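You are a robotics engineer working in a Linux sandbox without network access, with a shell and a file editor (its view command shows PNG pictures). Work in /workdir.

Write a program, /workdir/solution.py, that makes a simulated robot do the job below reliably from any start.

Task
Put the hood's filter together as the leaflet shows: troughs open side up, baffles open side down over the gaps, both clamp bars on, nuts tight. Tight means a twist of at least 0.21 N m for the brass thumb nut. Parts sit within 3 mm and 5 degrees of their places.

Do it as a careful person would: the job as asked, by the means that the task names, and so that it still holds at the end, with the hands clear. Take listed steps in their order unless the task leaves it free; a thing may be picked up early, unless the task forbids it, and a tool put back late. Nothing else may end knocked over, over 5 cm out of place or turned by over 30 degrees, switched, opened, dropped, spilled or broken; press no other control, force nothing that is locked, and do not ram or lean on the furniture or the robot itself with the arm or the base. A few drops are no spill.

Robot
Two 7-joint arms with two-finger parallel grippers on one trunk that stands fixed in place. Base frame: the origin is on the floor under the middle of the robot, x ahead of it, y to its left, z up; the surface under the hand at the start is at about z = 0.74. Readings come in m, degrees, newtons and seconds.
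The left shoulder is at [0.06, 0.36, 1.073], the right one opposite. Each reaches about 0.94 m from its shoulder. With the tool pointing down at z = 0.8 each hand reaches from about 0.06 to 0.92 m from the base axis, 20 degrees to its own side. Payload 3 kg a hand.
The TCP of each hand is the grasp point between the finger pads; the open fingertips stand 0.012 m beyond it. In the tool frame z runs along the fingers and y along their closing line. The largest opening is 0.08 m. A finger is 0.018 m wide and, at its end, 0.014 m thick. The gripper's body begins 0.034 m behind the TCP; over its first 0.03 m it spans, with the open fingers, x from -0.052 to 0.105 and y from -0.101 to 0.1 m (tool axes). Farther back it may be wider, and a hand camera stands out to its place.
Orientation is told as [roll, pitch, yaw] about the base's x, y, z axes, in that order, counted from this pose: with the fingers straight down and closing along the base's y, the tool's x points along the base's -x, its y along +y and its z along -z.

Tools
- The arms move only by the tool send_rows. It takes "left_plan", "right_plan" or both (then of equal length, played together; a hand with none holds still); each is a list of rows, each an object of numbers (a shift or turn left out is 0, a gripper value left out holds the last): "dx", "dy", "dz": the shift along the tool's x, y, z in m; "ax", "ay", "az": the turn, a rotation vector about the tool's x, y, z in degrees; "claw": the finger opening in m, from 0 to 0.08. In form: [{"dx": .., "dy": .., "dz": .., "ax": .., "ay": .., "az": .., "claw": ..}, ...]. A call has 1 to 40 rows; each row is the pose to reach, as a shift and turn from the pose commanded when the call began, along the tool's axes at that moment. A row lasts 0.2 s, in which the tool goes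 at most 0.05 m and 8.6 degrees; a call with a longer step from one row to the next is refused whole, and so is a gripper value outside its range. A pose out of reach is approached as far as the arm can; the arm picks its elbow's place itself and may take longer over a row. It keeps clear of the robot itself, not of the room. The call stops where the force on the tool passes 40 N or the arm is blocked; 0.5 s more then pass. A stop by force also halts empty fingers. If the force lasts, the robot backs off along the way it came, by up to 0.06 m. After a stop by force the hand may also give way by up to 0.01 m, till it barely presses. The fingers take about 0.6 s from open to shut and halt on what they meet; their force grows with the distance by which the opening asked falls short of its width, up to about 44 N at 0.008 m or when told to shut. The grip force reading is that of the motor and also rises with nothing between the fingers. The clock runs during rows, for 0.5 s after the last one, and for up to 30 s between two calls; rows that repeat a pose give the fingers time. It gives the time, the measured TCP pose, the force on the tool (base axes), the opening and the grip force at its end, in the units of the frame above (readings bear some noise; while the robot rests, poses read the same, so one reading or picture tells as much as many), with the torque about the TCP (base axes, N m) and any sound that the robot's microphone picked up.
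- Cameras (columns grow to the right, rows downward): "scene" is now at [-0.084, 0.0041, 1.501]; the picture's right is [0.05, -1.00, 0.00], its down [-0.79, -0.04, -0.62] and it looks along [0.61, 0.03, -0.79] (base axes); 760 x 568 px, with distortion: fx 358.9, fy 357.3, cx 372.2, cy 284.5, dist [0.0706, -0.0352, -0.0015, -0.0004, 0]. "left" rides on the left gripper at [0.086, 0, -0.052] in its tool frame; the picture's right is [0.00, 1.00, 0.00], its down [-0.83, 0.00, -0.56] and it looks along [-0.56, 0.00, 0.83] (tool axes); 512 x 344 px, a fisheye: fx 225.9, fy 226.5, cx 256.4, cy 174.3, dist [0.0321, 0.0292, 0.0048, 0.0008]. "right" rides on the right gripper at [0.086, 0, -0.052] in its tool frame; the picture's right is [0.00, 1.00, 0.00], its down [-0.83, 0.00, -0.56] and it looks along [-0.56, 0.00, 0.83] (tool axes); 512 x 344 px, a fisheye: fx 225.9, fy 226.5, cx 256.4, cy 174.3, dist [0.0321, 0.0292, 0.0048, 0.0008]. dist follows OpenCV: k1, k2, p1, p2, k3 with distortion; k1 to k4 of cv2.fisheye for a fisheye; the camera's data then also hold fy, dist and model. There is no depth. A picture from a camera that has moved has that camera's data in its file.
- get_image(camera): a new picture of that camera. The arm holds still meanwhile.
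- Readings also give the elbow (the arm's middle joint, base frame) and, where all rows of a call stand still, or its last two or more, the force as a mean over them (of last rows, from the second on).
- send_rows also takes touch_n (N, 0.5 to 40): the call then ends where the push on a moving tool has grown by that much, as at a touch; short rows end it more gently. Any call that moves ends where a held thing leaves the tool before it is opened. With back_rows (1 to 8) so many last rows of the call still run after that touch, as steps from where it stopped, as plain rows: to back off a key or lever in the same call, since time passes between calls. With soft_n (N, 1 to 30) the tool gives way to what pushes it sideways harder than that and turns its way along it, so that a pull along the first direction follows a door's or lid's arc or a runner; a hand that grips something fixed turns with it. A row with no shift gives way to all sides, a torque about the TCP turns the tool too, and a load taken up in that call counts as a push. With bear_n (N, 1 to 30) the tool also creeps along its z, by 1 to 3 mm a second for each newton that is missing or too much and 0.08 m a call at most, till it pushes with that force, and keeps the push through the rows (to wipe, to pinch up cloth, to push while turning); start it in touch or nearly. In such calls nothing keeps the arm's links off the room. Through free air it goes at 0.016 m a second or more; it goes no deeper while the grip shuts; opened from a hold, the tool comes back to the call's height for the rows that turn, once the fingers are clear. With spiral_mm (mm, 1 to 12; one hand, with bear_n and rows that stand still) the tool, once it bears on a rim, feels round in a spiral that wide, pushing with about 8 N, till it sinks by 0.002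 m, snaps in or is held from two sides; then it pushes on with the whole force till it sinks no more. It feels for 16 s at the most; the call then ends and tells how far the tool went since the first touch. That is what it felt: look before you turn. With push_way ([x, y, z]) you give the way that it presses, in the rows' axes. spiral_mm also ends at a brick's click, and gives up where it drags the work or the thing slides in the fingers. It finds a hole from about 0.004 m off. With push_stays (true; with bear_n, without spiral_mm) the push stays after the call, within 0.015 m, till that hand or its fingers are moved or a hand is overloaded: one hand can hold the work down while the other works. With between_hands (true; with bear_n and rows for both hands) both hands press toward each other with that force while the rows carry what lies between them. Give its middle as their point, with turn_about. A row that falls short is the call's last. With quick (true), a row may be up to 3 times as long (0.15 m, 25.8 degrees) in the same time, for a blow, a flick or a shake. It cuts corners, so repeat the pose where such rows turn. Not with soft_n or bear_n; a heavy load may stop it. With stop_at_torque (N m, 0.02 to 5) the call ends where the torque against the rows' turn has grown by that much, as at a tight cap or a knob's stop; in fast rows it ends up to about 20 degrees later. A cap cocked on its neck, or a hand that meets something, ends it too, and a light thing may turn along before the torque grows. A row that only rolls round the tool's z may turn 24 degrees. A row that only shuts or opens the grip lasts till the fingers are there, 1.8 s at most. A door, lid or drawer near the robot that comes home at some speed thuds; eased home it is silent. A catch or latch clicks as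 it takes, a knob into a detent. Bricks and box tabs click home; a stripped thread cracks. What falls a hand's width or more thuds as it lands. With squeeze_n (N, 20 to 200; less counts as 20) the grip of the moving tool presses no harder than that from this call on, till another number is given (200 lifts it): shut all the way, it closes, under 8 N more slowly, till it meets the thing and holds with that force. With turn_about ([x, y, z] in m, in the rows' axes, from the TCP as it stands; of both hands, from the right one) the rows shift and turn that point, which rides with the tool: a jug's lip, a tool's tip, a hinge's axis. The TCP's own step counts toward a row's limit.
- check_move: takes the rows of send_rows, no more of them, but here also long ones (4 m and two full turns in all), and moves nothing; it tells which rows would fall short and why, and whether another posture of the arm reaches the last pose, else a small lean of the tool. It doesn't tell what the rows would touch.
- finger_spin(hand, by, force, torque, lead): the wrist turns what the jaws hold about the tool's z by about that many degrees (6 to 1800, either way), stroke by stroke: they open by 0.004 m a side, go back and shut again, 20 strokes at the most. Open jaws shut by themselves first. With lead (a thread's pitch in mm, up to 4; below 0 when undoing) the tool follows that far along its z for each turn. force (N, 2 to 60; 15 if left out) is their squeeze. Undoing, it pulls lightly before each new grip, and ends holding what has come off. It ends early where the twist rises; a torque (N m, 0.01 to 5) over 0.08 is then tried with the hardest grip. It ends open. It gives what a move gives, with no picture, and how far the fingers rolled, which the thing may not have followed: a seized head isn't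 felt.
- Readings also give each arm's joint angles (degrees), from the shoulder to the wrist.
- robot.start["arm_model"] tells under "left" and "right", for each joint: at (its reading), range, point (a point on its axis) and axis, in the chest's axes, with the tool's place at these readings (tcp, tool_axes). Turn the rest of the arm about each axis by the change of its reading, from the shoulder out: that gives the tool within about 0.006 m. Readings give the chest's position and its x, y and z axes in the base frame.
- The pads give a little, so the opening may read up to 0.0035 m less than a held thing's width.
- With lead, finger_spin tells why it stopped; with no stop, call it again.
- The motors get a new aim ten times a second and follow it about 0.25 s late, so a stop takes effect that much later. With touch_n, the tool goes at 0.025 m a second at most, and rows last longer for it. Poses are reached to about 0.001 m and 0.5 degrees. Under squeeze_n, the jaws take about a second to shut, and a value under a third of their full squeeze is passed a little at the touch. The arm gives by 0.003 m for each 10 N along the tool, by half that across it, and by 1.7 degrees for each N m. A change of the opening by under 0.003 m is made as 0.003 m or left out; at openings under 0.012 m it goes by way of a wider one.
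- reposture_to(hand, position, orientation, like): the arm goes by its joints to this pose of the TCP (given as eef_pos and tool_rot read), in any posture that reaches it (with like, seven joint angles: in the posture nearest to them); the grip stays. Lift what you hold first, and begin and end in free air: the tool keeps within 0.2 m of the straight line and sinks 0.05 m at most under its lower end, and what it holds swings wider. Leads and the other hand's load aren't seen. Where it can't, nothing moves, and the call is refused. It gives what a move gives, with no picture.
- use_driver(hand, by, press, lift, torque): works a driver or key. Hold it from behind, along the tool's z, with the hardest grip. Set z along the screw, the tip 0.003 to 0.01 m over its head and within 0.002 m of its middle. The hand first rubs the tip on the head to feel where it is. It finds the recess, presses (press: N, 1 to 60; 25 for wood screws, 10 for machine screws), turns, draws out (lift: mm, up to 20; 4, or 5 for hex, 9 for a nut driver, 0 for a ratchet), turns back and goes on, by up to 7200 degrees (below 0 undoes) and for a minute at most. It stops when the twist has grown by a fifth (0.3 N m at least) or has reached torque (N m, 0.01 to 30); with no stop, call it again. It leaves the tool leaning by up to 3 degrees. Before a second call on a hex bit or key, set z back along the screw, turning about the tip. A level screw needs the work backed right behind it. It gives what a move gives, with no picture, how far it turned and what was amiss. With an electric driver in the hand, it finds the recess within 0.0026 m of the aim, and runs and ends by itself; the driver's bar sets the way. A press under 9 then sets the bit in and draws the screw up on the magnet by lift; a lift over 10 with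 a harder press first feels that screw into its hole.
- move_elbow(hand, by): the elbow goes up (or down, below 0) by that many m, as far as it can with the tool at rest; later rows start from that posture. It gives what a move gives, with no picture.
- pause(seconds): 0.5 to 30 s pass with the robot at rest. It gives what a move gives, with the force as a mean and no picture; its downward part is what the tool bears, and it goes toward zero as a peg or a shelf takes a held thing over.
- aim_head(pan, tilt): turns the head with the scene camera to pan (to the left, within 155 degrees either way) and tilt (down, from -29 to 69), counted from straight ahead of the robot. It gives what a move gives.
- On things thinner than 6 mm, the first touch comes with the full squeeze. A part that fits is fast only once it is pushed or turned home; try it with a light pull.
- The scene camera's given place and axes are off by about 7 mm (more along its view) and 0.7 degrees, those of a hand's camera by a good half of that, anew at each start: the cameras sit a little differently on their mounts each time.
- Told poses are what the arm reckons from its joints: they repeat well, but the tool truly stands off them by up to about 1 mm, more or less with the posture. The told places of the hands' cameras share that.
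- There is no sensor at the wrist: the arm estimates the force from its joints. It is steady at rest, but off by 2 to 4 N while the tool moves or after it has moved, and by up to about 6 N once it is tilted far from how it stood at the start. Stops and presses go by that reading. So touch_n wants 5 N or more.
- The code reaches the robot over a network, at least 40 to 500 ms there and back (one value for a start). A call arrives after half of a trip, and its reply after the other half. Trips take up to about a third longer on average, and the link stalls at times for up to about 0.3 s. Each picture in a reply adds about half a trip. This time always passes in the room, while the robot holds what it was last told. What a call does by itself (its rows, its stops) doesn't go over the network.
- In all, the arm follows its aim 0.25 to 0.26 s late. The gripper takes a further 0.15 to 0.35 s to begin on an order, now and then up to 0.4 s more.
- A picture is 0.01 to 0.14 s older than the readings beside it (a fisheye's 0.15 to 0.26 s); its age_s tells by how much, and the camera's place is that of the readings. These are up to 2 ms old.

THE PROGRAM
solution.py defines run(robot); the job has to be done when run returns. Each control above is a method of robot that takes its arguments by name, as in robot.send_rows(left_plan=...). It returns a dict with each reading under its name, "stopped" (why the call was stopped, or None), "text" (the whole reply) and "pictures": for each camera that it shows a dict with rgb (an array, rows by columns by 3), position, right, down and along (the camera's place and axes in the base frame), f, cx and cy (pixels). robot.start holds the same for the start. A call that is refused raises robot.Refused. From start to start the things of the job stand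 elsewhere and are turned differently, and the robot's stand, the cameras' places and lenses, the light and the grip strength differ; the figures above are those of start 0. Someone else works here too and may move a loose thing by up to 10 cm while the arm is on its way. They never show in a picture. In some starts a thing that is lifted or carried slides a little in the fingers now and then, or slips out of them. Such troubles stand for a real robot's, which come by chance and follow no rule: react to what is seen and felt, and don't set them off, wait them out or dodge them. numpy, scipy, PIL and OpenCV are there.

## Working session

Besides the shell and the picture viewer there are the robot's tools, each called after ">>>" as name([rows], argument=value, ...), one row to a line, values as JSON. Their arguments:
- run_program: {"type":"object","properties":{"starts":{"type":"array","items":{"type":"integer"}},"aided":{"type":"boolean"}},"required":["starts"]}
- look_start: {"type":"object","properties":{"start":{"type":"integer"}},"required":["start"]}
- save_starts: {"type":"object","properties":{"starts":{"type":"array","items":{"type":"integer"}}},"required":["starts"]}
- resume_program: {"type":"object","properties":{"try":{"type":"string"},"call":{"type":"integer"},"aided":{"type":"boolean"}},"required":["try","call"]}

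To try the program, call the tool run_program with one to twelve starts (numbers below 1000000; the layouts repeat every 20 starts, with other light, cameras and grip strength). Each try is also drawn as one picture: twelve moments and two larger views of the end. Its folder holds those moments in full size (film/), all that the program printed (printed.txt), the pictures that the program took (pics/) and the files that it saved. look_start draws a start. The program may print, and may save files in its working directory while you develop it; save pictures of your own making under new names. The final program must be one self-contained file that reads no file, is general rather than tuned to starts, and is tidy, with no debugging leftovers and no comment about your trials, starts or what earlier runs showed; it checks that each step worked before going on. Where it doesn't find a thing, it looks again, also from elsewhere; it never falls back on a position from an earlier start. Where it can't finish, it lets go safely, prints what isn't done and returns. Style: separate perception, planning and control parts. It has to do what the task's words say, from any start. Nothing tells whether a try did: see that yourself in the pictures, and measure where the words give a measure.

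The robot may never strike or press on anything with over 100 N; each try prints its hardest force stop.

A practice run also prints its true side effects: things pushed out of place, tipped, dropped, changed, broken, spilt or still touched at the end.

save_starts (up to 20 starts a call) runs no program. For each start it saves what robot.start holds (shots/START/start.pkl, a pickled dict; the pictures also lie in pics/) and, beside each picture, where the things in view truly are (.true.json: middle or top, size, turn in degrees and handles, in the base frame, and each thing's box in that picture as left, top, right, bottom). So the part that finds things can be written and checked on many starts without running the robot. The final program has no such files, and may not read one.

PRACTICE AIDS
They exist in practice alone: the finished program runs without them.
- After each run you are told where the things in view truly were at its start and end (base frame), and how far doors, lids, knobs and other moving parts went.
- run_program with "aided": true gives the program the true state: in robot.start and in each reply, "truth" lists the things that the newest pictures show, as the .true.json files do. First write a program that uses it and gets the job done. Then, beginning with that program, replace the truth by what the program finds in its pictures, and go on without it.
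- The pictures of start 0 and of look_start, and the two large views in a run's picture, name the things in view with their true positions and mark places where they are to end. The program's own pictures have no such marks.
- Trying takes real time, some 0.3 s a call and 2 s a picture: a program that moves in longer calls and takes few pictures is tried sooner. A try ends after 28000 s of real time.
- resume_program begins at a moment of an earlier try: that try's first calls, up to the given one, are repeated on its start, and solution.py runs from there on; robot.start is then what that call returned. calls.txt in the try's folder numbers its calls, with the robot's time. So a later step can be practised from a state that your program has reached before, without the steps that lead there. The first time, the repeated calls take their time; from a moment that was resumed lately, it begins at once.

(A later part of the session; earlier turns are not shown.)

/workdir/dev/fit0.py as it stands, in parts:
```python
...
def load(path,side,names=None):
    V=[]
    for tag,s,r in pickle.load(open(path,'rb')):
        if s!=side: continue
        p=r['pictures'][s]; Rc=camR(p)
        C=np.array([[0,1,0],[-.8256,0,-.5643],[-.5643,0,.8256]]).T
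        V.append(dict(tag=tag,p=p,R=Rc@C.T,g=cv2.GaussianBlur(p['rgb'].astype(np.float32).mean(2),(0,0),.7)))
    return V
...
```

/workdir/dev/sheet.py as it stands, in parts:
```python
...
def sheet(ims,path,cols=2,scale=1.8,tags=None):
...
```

```bash
cd /workdir; ls; ls dev src runs; cat src/a_head.py; cat src/d_kin.py
```

```text
dev
pics
runs
shots
solution.py
src
start0
tmp
dev:
base.py
ex1.py
ex2.py
ex3.py
ex4.py
fit0.py
geo.py
sheet.py
t1.py
t2.py
t3.py
t4.py
t5.py

runs:
002_start0
003_start0
004_start0
005_start0
006_start0
007_start0

src:
a_head.py
d_kin.py
"""Assemble a baffle filter: three troughs, four baffles, two clamp bars, two thumb nuts.

The file has four parts: geometry and the shapes of the parts, perception, planning, control.
Lengths are in metres, angles in degrees unless a name says otherwise.
"""
import math

import cv2
import numpy as np
from scipy.ndimage import map_coordinates
from scipy.spatial.transform import Rotation

# ======================================================================================
# Geometry
# ======================================================================================

UP = np.array([0.0, 0.0, 1.0])
TOOL_DOWN = np.diag([-1.0, 1.0, -1.0])      # the tool's axes at roll = pitch = yaw = 0


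def turn(vector):
    """Rotation matrix of a rotation vector in radians."""
    return cv2.Rodrigues(np.asarray(vector, float))[0]


def turn_vector(matrix):
    return Rotation.from_matrix(matrix).as_rotvec()


def about(axis, degrees):
    return turn(np.eye(3)["xyz".index(axis)] * math.radians(degrees))


def unit(v):
    v = np.asarray(v, float)
    return v / np.maximum(np.linalg.norm(v, axis=-1, keepdims=True), 1e-12)


def wrap(angle, period=360.0):
    return (angle + period / 2) % period - period / 2


def angle_between(a, b):
    return math.degrees(math.acos(np.clip(unit(a) @ unit(b), -1, 1)))


class Pose:
    """A rigid placement: position p and axes R (as columns)."""

    def __init__(self, p=(0, 0, 0), R=np.eye(3)):
        self.p = np.array(p, float)
        self.R = np.array(R, float)

    @staticmethod
    def flat(x, y, z, yaw=0.0):
        return Pose((x, y, z), about("z", yaw))

    def __matmul__(self, other):
        return Pose(self.R @ other.p + self.p, self.R @ other.R)

    def inv(self):
        return Pose(-self.R.T @ self.p, self.R.T)

    def apply(self, points):
        return np.asarray(points, float) @ self.R.T + self.p

    def shifted(self, shift):
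        return Pose(self.p + shift, self.R)

    def raised(self, height):
        return self.shifted(height * UP)

    def at_height(self, z):
        return self.raised(z - self.p[2])

    def nudged(self, step):
        """Moved by step[:3] and turned by step[3:] (radians), both in its own axes."""
        return self @ Pose(step[:3], turn(step[3:]))

    def step_to(self, other):
        return np.r_[self.R.T @ (other.p - self.p), turn_vector(self.R.T @ other.R)]

    @property
    def yaw(self):
        return math.degrees(math.atan2(self.R[1, 0] - self.R[0, 1], self.R[0, 0] + self.R[1, 1]))

    @property
    def tilt(self):
        return angle_between(self.R[:, 2], UP)


def tool_pose(position, yaw=0.0, pitch=0.0):
    """A hand pointing down; a positive pitch turns its camera towards straight down."""
    return Pose(position, about("z", yaw) @ about("y", pitch) @ TOOL_DOWN)


# ======================================================================================
# Planning: postures and paths
# ======================================================================================

ROW_SHIFT, ROW_TURN = 0.045, 8.0            # longest step from one row to the next
YAW_MIDDLE = {"left": -70.0, "right": 70.0}  # middle of each wrist's range of yaw
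LOWEST_ELBOW = 1.12


def split_yaw(side, R):
    """A tool orientation as a yaw within the wrist's range and the lean that remains."""
    upright = Pose(R=R @ TOOL_DOWN)
    yaw = YAW_MIDDLE[side] + wrap(upright.yaw - YAW_MIDDLE[side])
    return yaw, turn_vector(about("z", -yaw) @ upright.R)


def interpolate(side, start, goals, shift=ROW_SHIFT, degrees=ROW_TURN):
    """Poses along straight lines through the goals, turning the way the wrist allows."""
    poses = []
    for goal in goals:
        (yaw0, lean0), (yaw1, lean1) = split_yaw(side, start.R), split_yaw(side, goal.R)
        swing = math.hypot(yaw1 - yaw0, math.degrees(np.linalg.norm(lean1 - lean0)))
        count = max(1, math.ceil(max(np.linalg.norm(goal.p - start.p) / shift, swing / degrees)))
        for k in np.arange(1, count + 1) / count:
            R = about("z", yaw0 + k * (yaw1 - yaw0)) @ turn(lean0 + k * (lean1 - lean0))
            poses.append(Pose(start.p + k * (goal.p - start.p), R @ TOOL_DOWN))
        start = goal
    return poses


class Kinematics:
    """The joints of one arm. All methods take a stack of postures, in radians."""

    def __init__(self, start, side):
        model, chest = start["arm_model"][side], np.array(start["chest axes"]).T
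        origin = np.array(start["chest position"])
        self.side = side
        self.zero = np.radians(model["at"])
        self.limits = np.radians(model["range"])
        self.points = np.array(model["point"]) @ chest.T + origin
        self.axes = unit(np.array(model["axis"]) @ chest.T)
        self.tool = Pose(chest @ model["tcp"] + origin, chest @ np.array(model["tool_axes"]).T)
        self.cross = np.array([np.cross(np.eye(3), axis) for axis in self.axes])

    def forward(self, q):
        """Tool positions, tool axes, Jacobians and elbow positions."""
        R, t = np.tile(np.eye(3), (len(q), 1, 1)), np.zeros((len(q), 3))
        points, axes = [], []
        for point, axis, K, angle in zip(self.points, self.axes, self.cross, (q - self.zero).T):
            points.append(R @ point + t)
            axes.append(R @ axis)
            angle = angle[:, None, None]
            R = R @ (np.eye(3) + np.sin(angle) * K + (1 - np.cos(angle)) * (K @ K))
            t = points[-1] - R @ point
        p, points, axes = R @ self.tool.p + t, np.stack(points, 1), np.stack(axes, 1)
        jacobian = np.concatenate([np.cross(axes, p[:, None] - points), axes], 2)
        return p, R @ self.tool.R, jacobian.transpose(0, 2, 1), points[:, 3]

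    def follow(self, q, pose, rounds=2):
        """The least joint motion that brings the tool to a nearby pose."""
        for _ in range(rounds):
            p, R, J, elbow = self.forward(q)
            spin = 0.5 * np.cross(R.transpose(0, 2, 1), pose.R.T).sum(1)
            error = np.concatenate([pose.p - p, spin], 1)
            JT = J.transpose(0, 2, 1)
            step = (JT @ np.linalg.solve(J @ JT + 2e-5 * np.eye(6), error[..., None]))[..., 0]
            q = q + step / np.maximum(1, np.abs(step).max(1, keepdims=True) / 0.4)
        return q, np.linalg.norm(error[:, :3], axis=1), elbow

    def margin(self, q, elbow):
        """Degrees left to the nearest joint limit, a stretched arm or a low elbow."""
        joints = np.degrees(np.minimum(q - self.limits[:, 0], self.limits[:, 1] - q).min(1))
        stretch = (np.degrees(q[:, 3]) - 35.0) / 2
        inward = elbow[:, 1] * np.sign(self.points[0, 1])
        return np.min([joints, stretch, 200 * (elbow[:, 2] - LOWEST_ELBOW),
                       200 * (inward - 0.10)], axis=0)

    def track(self, q, poses):
        """The smallest margin of each posture while the tool runs through the poses."""
        worst = np.full(len(q), 90.0)
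        for pose in poses:
            q, error, elbow = self.follow(q, pose)
            worst = np.minimum(worst, np.where(error > 0.004, -30.0, self.margin(q, elbow)))
        return worst

    def swivels(self, q, stride=0.16, count=22):
        """Postures with the same tool pose as q, in order; also the index of q among them."""
        p, R, J, _ = self.forward(q[None])
        pose, way = Pose(p[0], R[0]), np.linalg.svd(J[0])[2][-1]
        ends, ways = np.array([q, q]), np.array([way, -way])
        sides, alive = ([], []), np.array([True, True])
        for _ in range(count):
            ends, _, elbow = self.follow(ends + stride * ways, pose)
            alive &= self.margin(ends, elbow) > 1.0
            if not alive.any():
                break
            for k in np.flatnonzero(alive):
                sides[k].append(ends[k])
            null = np.linalg.svd(self.forward(ends)[2])[2][:, -1]
            ways = null * np.sign((null * ways).sum(1, keepdims=True))
        return np.array(sides[1][::-1] + [q] + sides[0]), len(sides[1])

    def best_swivel(self, q, start, goals, enough=8.0):
        """The margin of a path and the postures to pass, with the tool at rest, before it."""
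        poses = interpolate(self.side, start, goals, 0.03, 10.0)
        direct = self.track(q[None], poses)[0]
        if direct >= enough:
            return direct, []
        family, here = self.swivels(q)
        margins = self.track(family, poses)
        best = int(np.argmax(np.minimum(margins, enough + 4)
                             - 0.12 * np.abs(np.arange(len(family)) - here)))
        steps = math.ceil(abs(best - here) / 8)
        stops = np.linspace(here, best, steps + 1)[1:].round().astype(int)
        return margins[best], [family[k] for k in stops]
```

```bash
cd /workdir; cat dev/base.py; cat dev/geo.py; cat dev/sheet.py; cat dev/fit0.py
```

```text
import math, pickle
import numpy as np, cv2
from scipy.spatial.transform import Rotation as Rot
R0=np.diag([-1.,1,-1])
def rpy(r=0,p=0,y=0): return Rot.from_euler('xyz',[r,p,y],degrees=True).as_matrix()@R0
class Arm:
    def __init__(s,robot,side):
        s.robot=robot; s.side=side; s.sync(robot.start)
    def sync(s,r):
        s.last=r; s.p=np.array(r[s.side+'_eef_pos']); s.R=rpy(*r[s.side+'_tool_rot'])
    def rows(s,p,R,claw=None,step=0.04,astep=7.5):
        d=s.R.T@(np.array(p)-s.p); rv=Rot.from_matrix(s.R.T@R).as_rotvec(degrees=True)
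        n=max(1,int(math.ceil(max(np.linalg.norm(d)/step,np.linalg.norm(rv)/astep))))
        out=[]
        for i in range(1,n+1):
            k=i/n; row=dict(zip(['dx','dy','dz','ax','ay','az'],map(float,list(d*k)+list(rv*k))))
            if claw is not None: row['claw']=claw
            out.append(row)
        return out
    def go(s,p,R=None,claw=None,step=0.04,hold=0,**kw):
        R=s.R if R is None else R
        rows=s.rows(p,R,claw,step); rows+= [rows[-1]]*hold
        r=s.robot.send_rows(**{s.side+'_plan':rows},**kw)
        s.last=r
        if r['stopped']: print('STOP',r['stopped']); s.sync(r)
        else: s.p=np.array(p,float); s.R=R
        return r
    def info(s,tag=''):
        r=s.last; k=s.side
        print(tag,'t',r['t'],r[k+'_eef_pos'],r[k+'_tool_rot'],'F',r[k+'_ft_force'],'T',r[k+'_torque'],'w',r[k+'_width'],r[k+'_grip_force'],'q',r[k+'_joint angles'])
def Rz(d): return Rot.from_euler('z',d,degrees=True).as_matrix()
class Kin:
    def __init__(s,start,side):
        m=start['arm_model'][side]; C=np.array(start['chest axes']).T; o=np.array(start['chest position'])
        s.q0=np.radians(m['at']); s.lim=np.radians(m['range']); s.pt=np.array(m['point'])@C.T+o; s.ax=np.array(m['axis'])@C.T
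        s.ax/=np.linalg.norm(s.ax,axis=1)[:,None]; s.p=C@m['tcp']+o; s.R=C@np.array(m['tool_axes']).T
    def fk(s,q):
        R=np.eye(3); t=np.zeros(3); P=[]; A=[]
        for a,p,d in zip(s.ax,s.pt,q-s.q0):
            P.append(R@p+t); A.append(R@a); Q=cv2.Rodrigues(a*d)[0]; t=t+R@(p-Q@p); R=R@Q
        p=R@s.p+t; P=np.array(P); A=np.array(A)
        return p,R@s.R,np.vstack([np.cross(A,p-P).T,A.T]),P
    def ik(s,p,R,q,n=40):
        q=q.copy()
        for _ in range(n):
            pp,RR,J,_=s.fk(q); e=np.r_[p-pp,cv2.Rodrigues(R@RR.T)[0].ravel()]
            if np.abs(e).max()<2e-4: return q
            d=J.T@np.linalg.solve(J@J.T+1e-4*np.eye(6),e); q=q+d*min(1,.5/np.abs(d).max())
        return None
    def family(s,p,R,q,step=.12,n=60):
        out=[]; q=s.ik(p,R,q)
        if q is None: return out
        for sg in (1,-1):
            c=q; prev=None
            for _ in range(n):
                v=np.linalg.svd(s.fk(c)[2])[2][-1]
                v=v*(sg*np.sign(v[0]) if prev is None else np.sign(v@prev)); prev=v
                c=s.ik(p,R,c+step*v)
                if c is None: break
                out.append(c)
        return out
import numpy as np, cv2, pickle, math
from scipy.spatial.transform import Rotation as Rot
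def camR(p): return np.array([p['right'],p['down'],p['along']],float).T
def proj(p,X,R=None,t=None):
    R=camR(p) if R is None else R; t=p['position'] if t is None else t
    c=(X-t)@R; d=p['dist']
    if p['model']=='fisheye':
        r=np.hypot(c[...,0],c[...,1])+1e-12; th=np.arctan2(r,c[...,2]); t2=th*th
        k=th*(1+t2*(d[0]+t2*(d[1]+t2*(d[2]+t2*d[3]))))/r
        x,y=c[...,0]*k,c[...,1]*k
    else:
        a,b=c[...,0]/c[...,2],c[...,1]/c[...,2]; r2=a*a+b*b; k=1+r2*(d[0]+r2*(d[1]+r2*d[4]))
        x=a*k+2*d[2]*a*b+d[3]*(r2+2*a*a); y=b*k+d[2]*(r2+2*b*b)+2*d[3]*a*b
    return np.stack([p['f']*x+p['cx'],p['fy']*y+p['cy']],-1)
def Rz(d): return Rot.from_euler('z',d,degrees=True).as_matrix()
def ortho(p,c,yaw,xr,yr,res=0.00025,R=None,t=None,grid=True):
    xs=np.arange(xr[1],xr[0],-res); ys=np.arange(yr[1],yr[0],-res)
    Y,X=np.meshgrid(ys,xs); P=np.stack([X,Y,0*X],-1)@Rz(yaw).T+c
    uv=proj(p,P,R,t).astype(np.float32)
    im=cv2.remap(p['rgb'],uv[...,0],uv[...,1],cv2.INTER_CUBIC)
    im=(255*(im/255.)**0.6).astype(np.uint8)
    if grid:
        for x in np.arange(math.ceil(xr[0]*100),xr[1]*100):
            r=int(round((xr[1]-x/100)/res)); cv2.line(im,(0,r),(12,r),(255,0,0)); cv2.putText(im,str(int(x*10)),(14,r+4),0,0.35,(255,0,0))
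            for y in np.arange(math.ceil(yr[0]*100),yr[1]*100):
                cv2.circle(im,(int(round((yr[1]-y/100)/res)),r),1,(0,255,255),-1)
        for y in np.arange(math.ceil(yr[0]*100),yr[1]*100):
            r=int(round((yr[1]-y/100)/res)); cv2.putText(im,str(int(y*10)),(r-8,12),0,0.35,(255,0,0))
    return im
def rays(p,uv,R=None):
    R=camR(p) if R is None else R
    uv=np.asarray(uv,float).reshape(-1,1,2); K=np.array([[p['f'],0,p['cx']],[0,p['fy'],p['cy']],[0,0,1]])
    n=(cv2.fisheye.undistortPoints(uv,K,np.array(p['dist'])) if p['model']=='fisheye' else cv2.undistortPoints(uv,K,np.array(p['dist']))).reshape(-1,2)
    d=np.c_[n,np.ones(len(n))]@R.T; return d/np.linalg.norm(d,axis=1)[:,None]
def tri(os,ds):
    A=sum(np.eye(3)-np.outer(d,d) for d in ds); b=sum((np.eye(3)-np.outer(d,d))@o for o,d in zip(os,ds)); return np.linalg.solve(A,b)
import sys,pickle,cv2,numpy as np
def sheet(ims,path,cols=2,scale=1.8,tags=None):
    out=[]
    for i,im in enumerate(ims):
        im=cv2.resize(np.ascontiguousarray(im),None,fx=scale,fy=scale,interpolation=cv2.INTER_CUBIC)
        if tags: cv2.putText(im,str(tags[i]),(10,25),0,0.7,(255,0,0),2)
        out.append(im)
    h=max(o.shape[0] for o in out); w=max(o.shape[1] for o in out)
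    out=[np.pad(o,((0,h-o.shape[0]),(0,w-o.shape[1]),(0,0))) for o in out]
    while len(out)%cols: out.append(np.zeros_like(out[0]))
    cv2.imwrite(path,np.vstack([np.hstack(out[i:i+cols]) for i in range(0,len(out),cols)])[...,::-1])
import sys; sys.path.insert(0,'dev')
from geo import *; from sheet import sheet
from scipy.ndimage import map_coordinates
from scipy.optimize import least_squares
R0=np.diag([-1.,1,-1])
def rpy(r): return Rot.from_euler('xyz',r,degrees=True).as_matrix()@R0
G0=dict(pitch=.060,bw=.036,bx0=.085,bx1=.100,bz=.0185,sw=.016,sx0=.071,sx1=.084,sz=.009,lz=.002,wz=.021,wx=.106,wy=.131,wtx=.005,wty=.003)
def boxes(g):
    B=[]
    for sx in (-1,1):
        for k in (-1.5,-.5,.5,1.5):
            y=k*g['pitch']
            B.append(('k',sorted([sx*g['bx0'],sx*g['bx1']]),[y-g['bw']/2,y+g['bw']/2],[g['lz'],g['bz']]))
            B.append(('k',sorted([sx*g['sx0'],sx*g['sx1']]),[y-g['sw']/2,y+g['sw']/2],[g['lz'],g['sz']]))
        B.append(('w',sorted([sx*g['wx'],sx*(g['wx']-g['wtx'])]),[-g['wy'],g['wy']],[0,g['wz']]))
        B.append(('w',[-g['wx'],g['wx']],sorted([sx*g['wy'],sx*(g['wy']-g['wty'])]),[0,g['wz']]))
        B.append(('o',[-.085,.085],sorted([sx*.092,sx*.094]),[0,.016]))
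    return [b[0] for b in B],np.array([b[1:] for b in B]).transpose(0,2,1)
def hit(o,P,lo,hi):
    d=P-o; d=np.where(np.abs(d)<1e-9,1e-9,d)
    a=(lo[None]-o)/d[:,None]; b=(hi[None]-o)/d[:,None]
    t0=np.minimum(a,b).max(2); t1=np.maximum(a,b).min(2)
    return np.where((t0<t1)&(t1>0),t0,np.inf)
def samples(kinds,B,o,step=0.002):
    out=[]
    for i,(k,b) in enumerate(zip(kinds,B)):
        if k=='o': continue
        for ax in range(3):
            a1,a2=[a for a in range(3) if a!=ax]
            for s1 in (0,1):
                for s2 in (0,1):
                    f1=(o[a1]-b[s1,a1])*(2*s1-1)>0; f2=(o[a2]-b[s2,a2])*(2*s2-1)>0
                    if k=='k' and f1==f2: continue
                    if k=='w' and (ax==2 or s2==0 or b[1,ax]-b[0,ax]<.05): continue
                    L=b[1,ax]-b[0,ax]; n=max(1,int((L-.003)/(step if k=='k' else 3*step)))
                    for t in (np.arange(n)+.5)/n:
                        w=np.zeros(3); w[ax]=(.0015+t*(L-.003))/L; w[a1]=s1; w[a2]=s2
                        nn=np.zeros(3); nn[a1]=2*s1-1; nn[a2]=(2*s2-1) if k=='k' else 0
                        out.append((i,*w,ax,*nn))
    return np.array(out)
def pts(S,B):
    i=S[:,0].astype(int); return B[i,0]+S[:,1:4]*(B[i,1]-B[i,0])
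def cam(v,m):
    Rc=camR(v['p']); return Rc@Rot.from_rotvec(m[3:]).as_matrix(), v['p']['position']+v['R']@m[:3]
def fingermask(uv): return ((uv[:,1]>228)&(np.abs(uv[:,0]-256)>72))|(uv[:,1]>295)|(uv[:,1]<5)|(np.hypot(uv[:,0]-256,uv[:,1]-174)>245)
def measure(v,g,pose,m,rng,dv=np.zeros(3)):
    kinds,B=boxes(g); Rf=Rz(pose[3]); R,t=cam(v,m); t=t+dv; o=Rf.T@(t-pose[:3])
    S=samples(kinds,B,o); P=pts(S,B); black=np.array([k=='k' for k in kinds]); isk=black[S[:,0].astype(int)]
    ok=hit(o,P,B[:,0]+1e-4,B[:,1]-1e-4).min(1)>0.999
    T=np.eye(3)[S[:,4].astype(int)]; N=np.cross(T,P-o); N/=np.linalg.norm(N,axis=1)[:,None]; N*=np.sign((N*S[:,5:8]).sum(1))[:,None]
    for e in (.0003,.001,.002):
        h=hit(o,P+e*N,B[:,0],B[:,1]); ok&=~(np.isfinite(h.min(1))&black[h.argmin(1)])|~isk
    h=hit(o,P-.0015*N,B[:,0],B[:,1]); ok&=(np.isfinite(h.min(1))&black[h.argmin(1)])|~isk
    f=lambda Q: proj(v['p'],Q@Rf.T+pose[:3],R,t)
    uv=f(P); tt=f(P+1e-4*T)-uv; n=np.stack([-tt[:,1],tt[:,0]],1); n/=np.linalg.norm(n,axis=1)[:,None]
    n*=np.sign(((f(P+1e-4*N)-uv)*n).sum(1))[:,None]
    ok&=~fingermask(uv)
    S,uv,n,isk=S[ok],uv[ok],n[ok],isk[ok]
    s=np.arange(-rng-1,rng+1.01,.25); q=uv[:,None]+s[None,:,None]*n[:,None]
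    pr=map_coordinates(v['g'],[q[...,1],q[...,0]],order=1,mode='nearest'); d=(pr[:,6:]-pr[:,:-6])*np.where(isk,1,-1)[:,None]; s=s[3:-3]
    j=np.clip(d.argmax(1),1,len(s)-2); r=np.arange(len(j)); a,b,c=d[r,j-1],d[r,j],d[r,j+1]
    good=(b>=a)&(b>=c)&(b>6); off=s[j]+.25*np.clip(.5*(a-c)/np.minimum(a-2*b+c,-1e-6),-1,1)
    return dict(S=S[good],q=(uv+off[:,None]*n)[good],n=n[good],uv=uv[good],isk=isk[good])
def load(path,side,names=None):
    V=[]
    for tag,s,r in pickle.load(open(path,'rb')):
        if s!=side: continue
        p=r['pictures'][s]; Rc=camR(p)
        C=np.array([[0,1,0],[-.8256,0,-.5643],[-.5643,0,.8256]]).T
        V.append(dict(tag=tag,p=p,R=Rc@C.T,g=cv2.GaussianBlur(p['rgb'].astype(np.float32).mean(2),(0,0),.7)))
    return V
if __name__=='__main__':
    V=load('runs/002_start0/shots.pkl','left')[3:13]
    g=dict(G0); pose=np.array([.543,.0282,.74,5.2]); m=np.array([-2.89,-3.06,3.28,3.81,-4.7,4.06])/1000; keys=list(g); DV=np.zeros((len(V),3))
    for it,rng in enumerate([4,4,3,3,2,2,2,2]):
        M=[measure(v,g,pose,m,rng,dv) for v,dv in zip(V,DV)]
        def res(x):
            gg=dict(zip(keys,x[9:9+len(keys)])); _,B=boxes(gg); out=[]; dv=x[9+len(keys):].reshape(-1,3)
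            for v,mm,d in zip(V,M,dv):
                R,t=cam(v,x[3:9]); uv=proj(v['p'],pts(mm['S'],B)@Rz(x[2]).T+[x[0],x[1],.74],R,t+d)
                out.append(((uv-mm['q'])*mm['n']).sum(1))
            out.append((x[9:9+len(keys)]-np.array([G0[k] for k in keys]))*(3000 if it<2 else 100)); out.append(dv.ravel()*3000)
            return np.concatenate(out)
        x=np.r_[pose[[0,1,3]],m,[g[k] for k in keys],DV.ravel()]
        r=least_squares(res,x,loss='soft_l1' if it<4 else 'cauchy',f_scale=.5,x_scale='jac',max_nfev=15); x=r.x
        pose=np.array([x[0],x[1],.74,x[2]]); m=x[3:9]; g=dict(zip(keys,x[9:9+len(keys)])); DV=x[9+len(keys):].reshape(-1,3)
    print(len(r.fun),np.median(np.abs(r.fun)),pose.round(4),(m*1000).round(2),{k:round(float(a)*1000,2) for k,a in g.items()}); print((DV*1000).round(2).tolist())
    pickle.dump((pose,m,g,DV),open('tmp/fit0.pkl','wb'))
    ims=[]
    for v,dv in zip(V,DV):
        mm=measure(v,g,pose,m,2,dv); im=cv2.resize(v['p']['rgb'],None,fx=2,fy=2,interpolation=cv2.INTER_CUBIC)
        for u in mm['uv']: cv2.circle(im,tuple(np.round(u*2+.5).astype(int)),1,(0,255,0),-1)
        ims.append(im[::-1,::-1])
    sheet([ims[i] for i in (1,2,6,9)],'tmp/a.png',scale=.9)
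```

```bash
cd /workdir; cat dev/ex3.py; cat dev/ex4.py; cat dev/t5.py; cat shots/3/pics/000_scene.true.json | head -c 3000
```

```text
def Rz(d): return Rot.from_euler('z',d,degrees=True).as_matrix()
def run(robot):
    L=Arm(robot,'left'); Rr=Arm(robot,'right'); shots=[]
    def snap(a,tag):
        r=robot.get_image(camera=a.side); r['state']=a.last; shots.append((tag,a.side,r)); a.info(tag); pickle.dump(shots,open('shots.pkl','wb')); return r
    def truth(r,n):
        for t in r['truth']:
            if n in t['name'] and 'board' not in t['name']: print('   ',t['name'],t['centre'],t.get('yaw'),t.get('tilt'))
    def grip(a,w):
        a.last=robot.send_rows(**{a.side+'_plan':[{'claw':w}]})
    def extra(r): print('   >>',[l for l in r['text'].split('\n') if not l.startswith(('left_','right_','chest','head','t:'))])
    F=np.array([.543,.0282,.74]); fy=5.24
    fr=lambda x,y,z: F+Rz(fy)@[x,y,z]
    a=L
    for p,X in (((.372,.037),.094),((.317,.032),-.094)):
        p=np.array([*p,.773])
        a.go(p+[0,0,.09],rpy(0,0,-85),claw=.04); a.go(p+[0,0,.04],hold=1); snap(a,'bar pre')
        a.go(p,step=.01,hold=1); grip(a,0); a.info('grip'); a.go(p+[0,0,.08],step=.02); snap(a,'bar held')
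        q=fr(X,0,.039)
        a.go(q+[0,0,.06],rpy(0,0,fy-90)); a.go(q+[0,0,.02],step=.01,hold=2); snap(a,'bar over')
        a.go(q+[0,0,-.004],step=.001,touch_n=6); r=snap(a,'touch'); truth(r,'bar'); truth(r,'leaflet')
        if a.p[2]>q[2]+.002:
            r=robot.send_rows(left_plan=[{}]*3,bear_n=10,spiral_mm=4); extra(r); a.sync(r); r=snap(a,'spiral'); truth(r,'bar')
        grip(a,.034); a.go(a.p+[0,0,.06],step=.015); r=snap(a,'up'); truth(r,'bar'); truth(r,'frame')
    for p,X in (((.342,.395),-.094),((.334,.448),.094)):
        p=np.array([*p,.7675])
        a.go(a.p+[0,0,.03]); a.go(p+[0,0,.09],rpy(0,0,-90),claw=.045); a.go(p+[0,0,.04],hold=1); snap(a,'nut pre')
        a.go(p,step=.01,hold=1); grip(a,0); a.info('grip'); a.go(p+[0,0,.08],step=.02); snap(a,'nut held')
        q=fr(X,0,.042+.0155)
        a.go(q+[0,0,.06],rpy(0,0,fy)); a.go(q+[0,0,.008],step=.01,hold=2); snap(a,'nut over')
        a.go(q+[0,0,-.012],step=.001,touch_n=5); r=snap(a,'touch'); truth(r,'nut')
        for k in range(4):
            r=robot.finger_spin(hand='left',by=720,lead=1.0,torque=.3); extra(r); a.sync(r); r=snap(a,'spin'); truth(r,'nut'); truth(r,'frame'); truth(r,'leaflet')
        a.go(a.p+[0,0,.06],step=.015); r=snap(a,'up'); truth(r,'nut')
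        break
def run(robot):
    robot.start0=pickle.load(open('/workdir/shots/0/start.pkl','rb')) if 'arm_model' not in robot.start else robot.start
    print('arm_model' in robot.start)
    L=Arm(robot,'left'); Rr=Arm(robot,'right'); shots=[]
    def snap(a,tag):
        r=robot.get_image(camera=a.side); r['state']=a.last; shots.append((tag,a.side,r)); a.info(tag); pickle.dump(shots,open('shots.pkl','wb')); return r
    def truth(r,*ns):
        print('   ',[(t['name'].split()[-1],t['centre'],t.get('yaw'),t.get('tilt')) for t in r['truth'] if t['name'].split()[-1] in ns])
    def grip(a,w):
        a.last=robot.send_rows(**{a.side+'_plan':[{'claw':w}]})
    def extra(r): print('   >>',[l for l in r['text'].split('\n') if not l.startswith(('left_','right_','chest','head','t:'))])
    F=np.array([.543,.0282,.74]); fy=5.24
    fr=lambda x,y,z: F+Rz(fy)@[x,y,z]
    a=L
    r=robot.pause(seconds=.5); a.sync(r)
    for p,X in (((.342,.395),-.094),((.334,.448),.094)):
        p=np.array([*p,.7675])
        a.go(a.p+[0,0,.05],claw=.045)
        K=Kin(robot.start0,'left'); q0=np.radians(a.last['left_joint angles'])
        fam=K.family(p+[0,0,.11],rpy(),K.q0,n=45)
        fam=[q for q in fam if np.minimum(q-K.lim[:,0],K.lim[:,1]-q).min()>np.radians(8) and K.fk(q)[3][3][2]>1.25]
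        fam.sort(key=lambda q:np.abs(q-q0).max())
        for q in fam[::3]:
            try:
                r=robot.reposture_to(hand='left',position=list(p+[0,0,.11]),orientation=[0,0,0],like=list(np.degrees(q))); a.sync(r); print('like',np.degrees(q).round()); a.info('rep'); break
            except robot.Refused as e: print('refused',np.degrees(q).round(),e)
        a.go(p+[0,0,.04],rpy(),hold=1); a.info('pre')
        r=robot.check_move(left_plan=[{'dz':.04},{'dz':-.04},{'dx':-.1,'dy':-.4,'dz':-.04}]); print(r['text'])
        a.go(p,step=.01,hold=1); grip(a,0); a.info('grip'); assert a.last['left_width']>.02; a.go(p+[0,0,.08],step=.02); snap(a,'nut held')
        q=fr(X,0,.042+.0155)
        a.go(q+[0,0,.04],rpy(0,0,fy)); a.go(q+[0,0,.008],step=.01,hold=2); snap(a,'nut over')
        a.go(q+[0,0,-.012],step=.001,touch_n=5); r=snap(a,'touch'); truth(r,'nut')
        for k in range(5):
            r=robot.finger_spin(hand='left',by=[360,720,1080,1080,360][k],lead=1.0,torque=.3); extra(r); a.sync(r); tx=r['text']; r=snap(a,'spin'); truth(r,'nut','frame','leaflet')
            if 'stopped' in tx: break
        a.go(a.p+[0,0,.06],step=.015); r=snap(a,'up'); truth(r,'nut')
    a.go([.6,.02,.85],rpy(0,0,-96),claw=.03); a.go([.62,.03,.815])
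    a.go([.655,.026,.815],step=.001,touch_n=5); r=snap(a,'leaf'); truth(r,'leaflet')
    a.go([.6,.03,.85])
import pickle,json,time
exec(open('src/a_head.py').read()); exec(open('src/d_kin.py').read())
for s in range(20):
    st=pickle.load(open(f'shots/{s}/start.pkl','rb')); T=json.load(open(f'shots/{s}/pics/000_scene.true.json'))['things']
    f=[t for t in T if t['name']=='filter frame'][0]; F=Pose.flat(*f['centre'][:2],.74,f['yaw']+90)
    K={a:Kinematics(st,a) for a in ('left','right')}; home={}; Q={}
    for a,sg in (('left',1),('right',-1)):
        home[a]=tool_pose((.52,.40*sg,.95)); q=K[a].zero[None]
        for p in interpolate(a,K[a].tool,[home[a]],.02): q,_,_=K[a].follow(q,p)
        Q[a]=q[0]
    out=[]
    for t in T:
        n=t['name'].split()[-1]
        if n not in ('nut','trough','baffle','bar'): continue
        c=np.array(t['centre']); res=[]
        yaws={'nut':[0,-90,90,180],'bar':[t['yaw'],t['yaw']+180]}.get(n,[t['yaw']+90,t['yaw']-90])
        t0=time.time()
        for a in K:
            best=-99
            for y in yaws:
                g=tool_pose((c[0],c[1],.767),y)
                ends=[tool_pose(F.apply([0,0,.06]),F.yaw+e) for e in ((0,) if n!='bar' else ((-90,) if a=='left' else (90,)))]
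                m,st_=K[a].best_swivel(Q[a],home[a],[g.raised(.09),g,g.raised(.045),ends[0]])
                best=max(best,m)
                if best>8: break
            res.append(round(best))
        if res[0 if c[1]>0 else 1]<6: out.append(f'{n}({c[0]:.2f},{c[1]:.2f}) {res}')
    print(s,out,round(time.time()-t0,2))
{"time_s": 0.0, "things": [{"name": "filter frame", "centre": [0.649, 0.088, 0.761], "size": [0.262, 0.212, 0.042], "yaw": -87.0, "tilt": 0, "foot_top_z": [0.74, 0.782], "box": [300, 239, 385, 295]}, {"name": "short steel trough", "centre": [0.685, 0.38, 0.759], "size": [0.042, 0.168, 0.014], "yaw": -2.0, "tilt": 0, "foot_top_z": [0.752, 0.766], "box": [228, 251, 283, 264]}, {"name": "short steel trough", "centre": [0.608, 0.375, 0.759], "size": [0.042, 0.168, 0.014], "yaw": 0.0, "tilt": 0, "foot_top_z": [0.752, 0.766], "box": [223, 268, 281, 281]}, {"name": "short steel trough", "centre": [0.531, 0.37, 0.759], "size": [0.042, 0.168, 0.014], "yaw": 2.0, "tilt": 0, "foot_top_z": [0.752, 0.766], "box": [216, 285, 278, 301]}, {"name": "long steel baffle", "centre": [0.69, -0.256, 0.76], "size": [0.042, 0.2, 0.016], "yaw": -170.0, "tilt": 0, "foot_top_z": [0.752, 0.768], "box": [415, 245, 476, 264]}, {"name": "long steel baffle", "centre": [0.605, -0.219, 0.76], "size": [0.042, 0.2, 0.016], "yaw": -1.0, "tilt": 0, "foot_top_z": [0.752, 0.768], "box": [406, 267, 471, 279]}, {"name": "long steel baffle", "centre": [0.528, -0.214, 0.76], "size": [0.042, 0.2, 0.016], "yaw": -2.0, "tilt": 0, "foot_top_z": [0.752, 0.768], "box": [407, 284, 475, 299]}, {"name": "long steel baffle", "centre": [0.44, -0.294, 0.76], "size": [0.042, 0.2, 0.016], "yaw": 1.0, "tilt": 0, "foot_top_z": [0.752, 0.768], "box": [436, 306, 511, 323]}, {"name": "blue clamp bar", "centre": [0.427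, 0.081, 0.764], "size": [0.262, 0.023, 0.008], "yaw": -93.0, "tilt": 0, "foot_top_z": [0.76, 0.768], "box": [294, 314, 388, 324]}, {"name": "blue clamp bar", "centre": [0.483, 0.078, 0.764], "size": [0.262, 0.023, 0.008], "yaw": -93.0, "tilt": 0, "foot_top_z": [0.76, 0.768], "box": [299, 298, 388, 308]}, {"name": "brass thumb nut", "centre": [0.392, 0.374, 0.753], "size": [0.028, 0.027, 0.014], "yaw": 82.0, "tilt": 90, "foot_top_z": [0.734, 0.772], "box": [228, 330, 240, 338]}, {"name": "brass thumb nut", "centre": [0.398, 0.28, 0.753], "size": [0.028, 0.027, 0.014], "yaw": 118.0, "tilt": 63, "foot_top_z": [0.734, 0.773], "box": [263, 326, 274, 336]}, {"name": "baffle board", "centre": [0.567, -0.214, 0.746], "size": [0.256, 0.326, 0.012], "yaw": -91.0, "tilt": 0, "foot_top_z": [0.74, 0.752], "box": [395, 248, 492, 329]}, {"name": "trough board", "centre": [0.57, 0.38, 0.746], "size": [0.256, 0.326, 0.012], "yaw": -90.0, "tilt": 0, "foot_top_z": [0.74, 0.752], "box": [187, 249, 298, 332]}, {"name": "clamp bar board", "centre": [0.455, 0.08, 0.75], "size": [0.286, 0.101, 0.02], "yaw": -93.0, "tilt": 0, "foot_top_z": [0.74, 0.76], "box": [290, 299, 392, 331]}, {"name": "teal t-shirt", "centre": [0.696, -0.548, 0.762], "corners": [[0.579, -0.603, 0.745], [0.713, -0.658, 0.755], [0.791, -0.544, 0.756], [0.664, -0.442, 0.75]], "top_z": 0.805, "own_corners": [[0.719, -0.598, 0.743], [0.69, -0.544, 0.742], [0.757, -0.515, 0.741], [0.58, -0.592, 0.741]], "lies_open": 0.22, "neck": [0.66, -0.502, 0.742],
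```

View /workdir/shots/3/pics/000_scene.png

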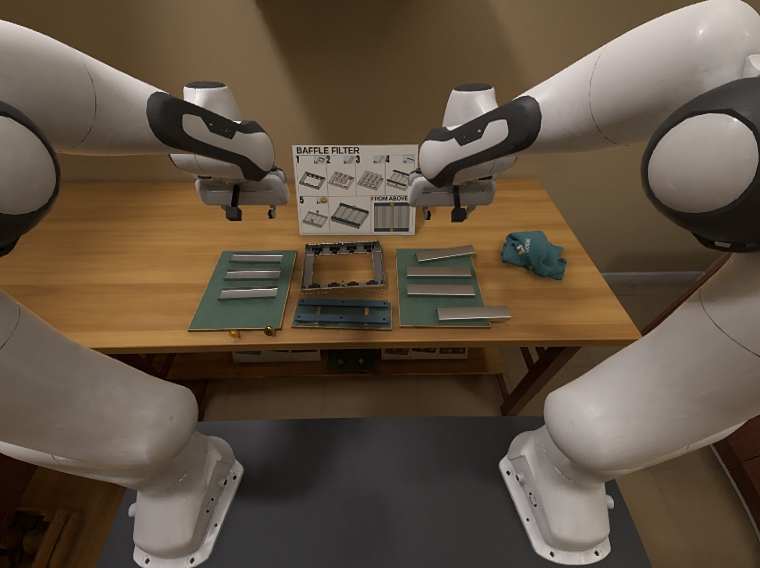

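```bash
cd /workdir; python -c "
import sys; sys.path.insert(0,'dev')
from sheet import *
for n in ('002','003','004','007'):
    S=pickle.load(open(f'runs/{n}_start0/shots.pkl','rb'))
    print(n,[(i,t,s) for i,(t,s,r) in enumerate(S)])
S=pickle.load(open('runs/004_start0/shots.pkl','rb'))
sheet([r['pictures'][s]['rgb'][::-1,::-1] for t,s,r in S][:9],'tmp/a.png',cols=3,scale=1.2,tags=[t for t,s,r in S])
S=pickle.load(open('runs/007_start0/shots.pkl','rb'))
sheet([r['pictures'][s]['rgb'][::-1,::-1] for t,s,r in S][:9],'tmp/b.png',cols=3,scale=1.2,tags=[t for t,s,r in S])
"
```

```text
002 [(0, 'leaflet', 'left'), (1, 'leaflet2', 'left'), (2, 'leaflet3', 'left'), (3, 'frame top', 'left'), (4, 'frame', 'left'), (5, 'far stud', 'left'), (6, 'far left', 'left'), (7, 'far left low', 'left'), (8, 'far mid low', 'left'), (9, 'near stud', 'left'), (10, 'near left', 'left'), (11, 'near side', 'left'), (12, 'near side2', 'left'), (13, 'bars', 'left'), (14, 'bars end', 'left'), (15, 'bars2', 'left'), (16, 'nut', 'left'), (17, 'nut', 'left'), (18, 'trough', 'left'), (19, 'trough end', 'left'), (20, 'baffle', 'right'), (21, 'baffle end', 'right')]
003 [(0, 'trough pre', 'left'), (1, 'trough over', 'left'), (2, 'trough set', 'left'), (3, 'trough pre', 'left'), (4, 'trough over', 'left'), (5, 'trough set', 'left'), (6, 'trough set', 'left'), (7, 'troughs in', 'left'), (8, 'baffle pre', 'right'), (9, 'baffle over', 'right'), (10, 'baffle set', 'right'), (11, 'baffle pre', 'right'), (12, 'baffle over', 'right'), (13, 'baffle set', 'right'), (14, 'baffle set', 'right'), (15, 'baffle pre', 'right'), (16, 'baffle over', 'right'), (17, 'baffle set', 'right'), (18, 'baffles in', 'right')]
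004 [(0, 'bar pre', 'left'), (1, 'bar held', 'left'), (2, 'bar over', 'left'), (3, 'touch', 'left'), (4, 'up', 'left'), (5, 'bar pre', 'left'), (6, 'bar held', 'left'), (7, 'bar over', 'left'), (8, 'touch', 'left'), (9, 'up', 'left'), (10, 'nut pre', 'left'), (11, 'nut held', 'left'), (12, 'nut over', 'left'), (13, 'touch', 'left'), (14, 'spin', 'left'), (15, 'spin', 'left'), (16, 'spin', 'left'), (17, 'spin', 'left'), (18, 'up', 'left')]
007 [(0, 'nut held', 'left'), (1, 'nut over', 'left'), (2, 'touch', 'left'), (3, 'spin', 'left'), (4, 'spin', 'left'), (5, 'spin', 'left'), (6, 'spin', 'left'), (7, 'up', 'left'), (8, 'nut held', 'left'), (9, 'nut over', 'left'), (10, 'touch', 'left'), (11, 'spin', 'left'), (12, 'up', 'left'), (13, 'leaf', 'left')]
```

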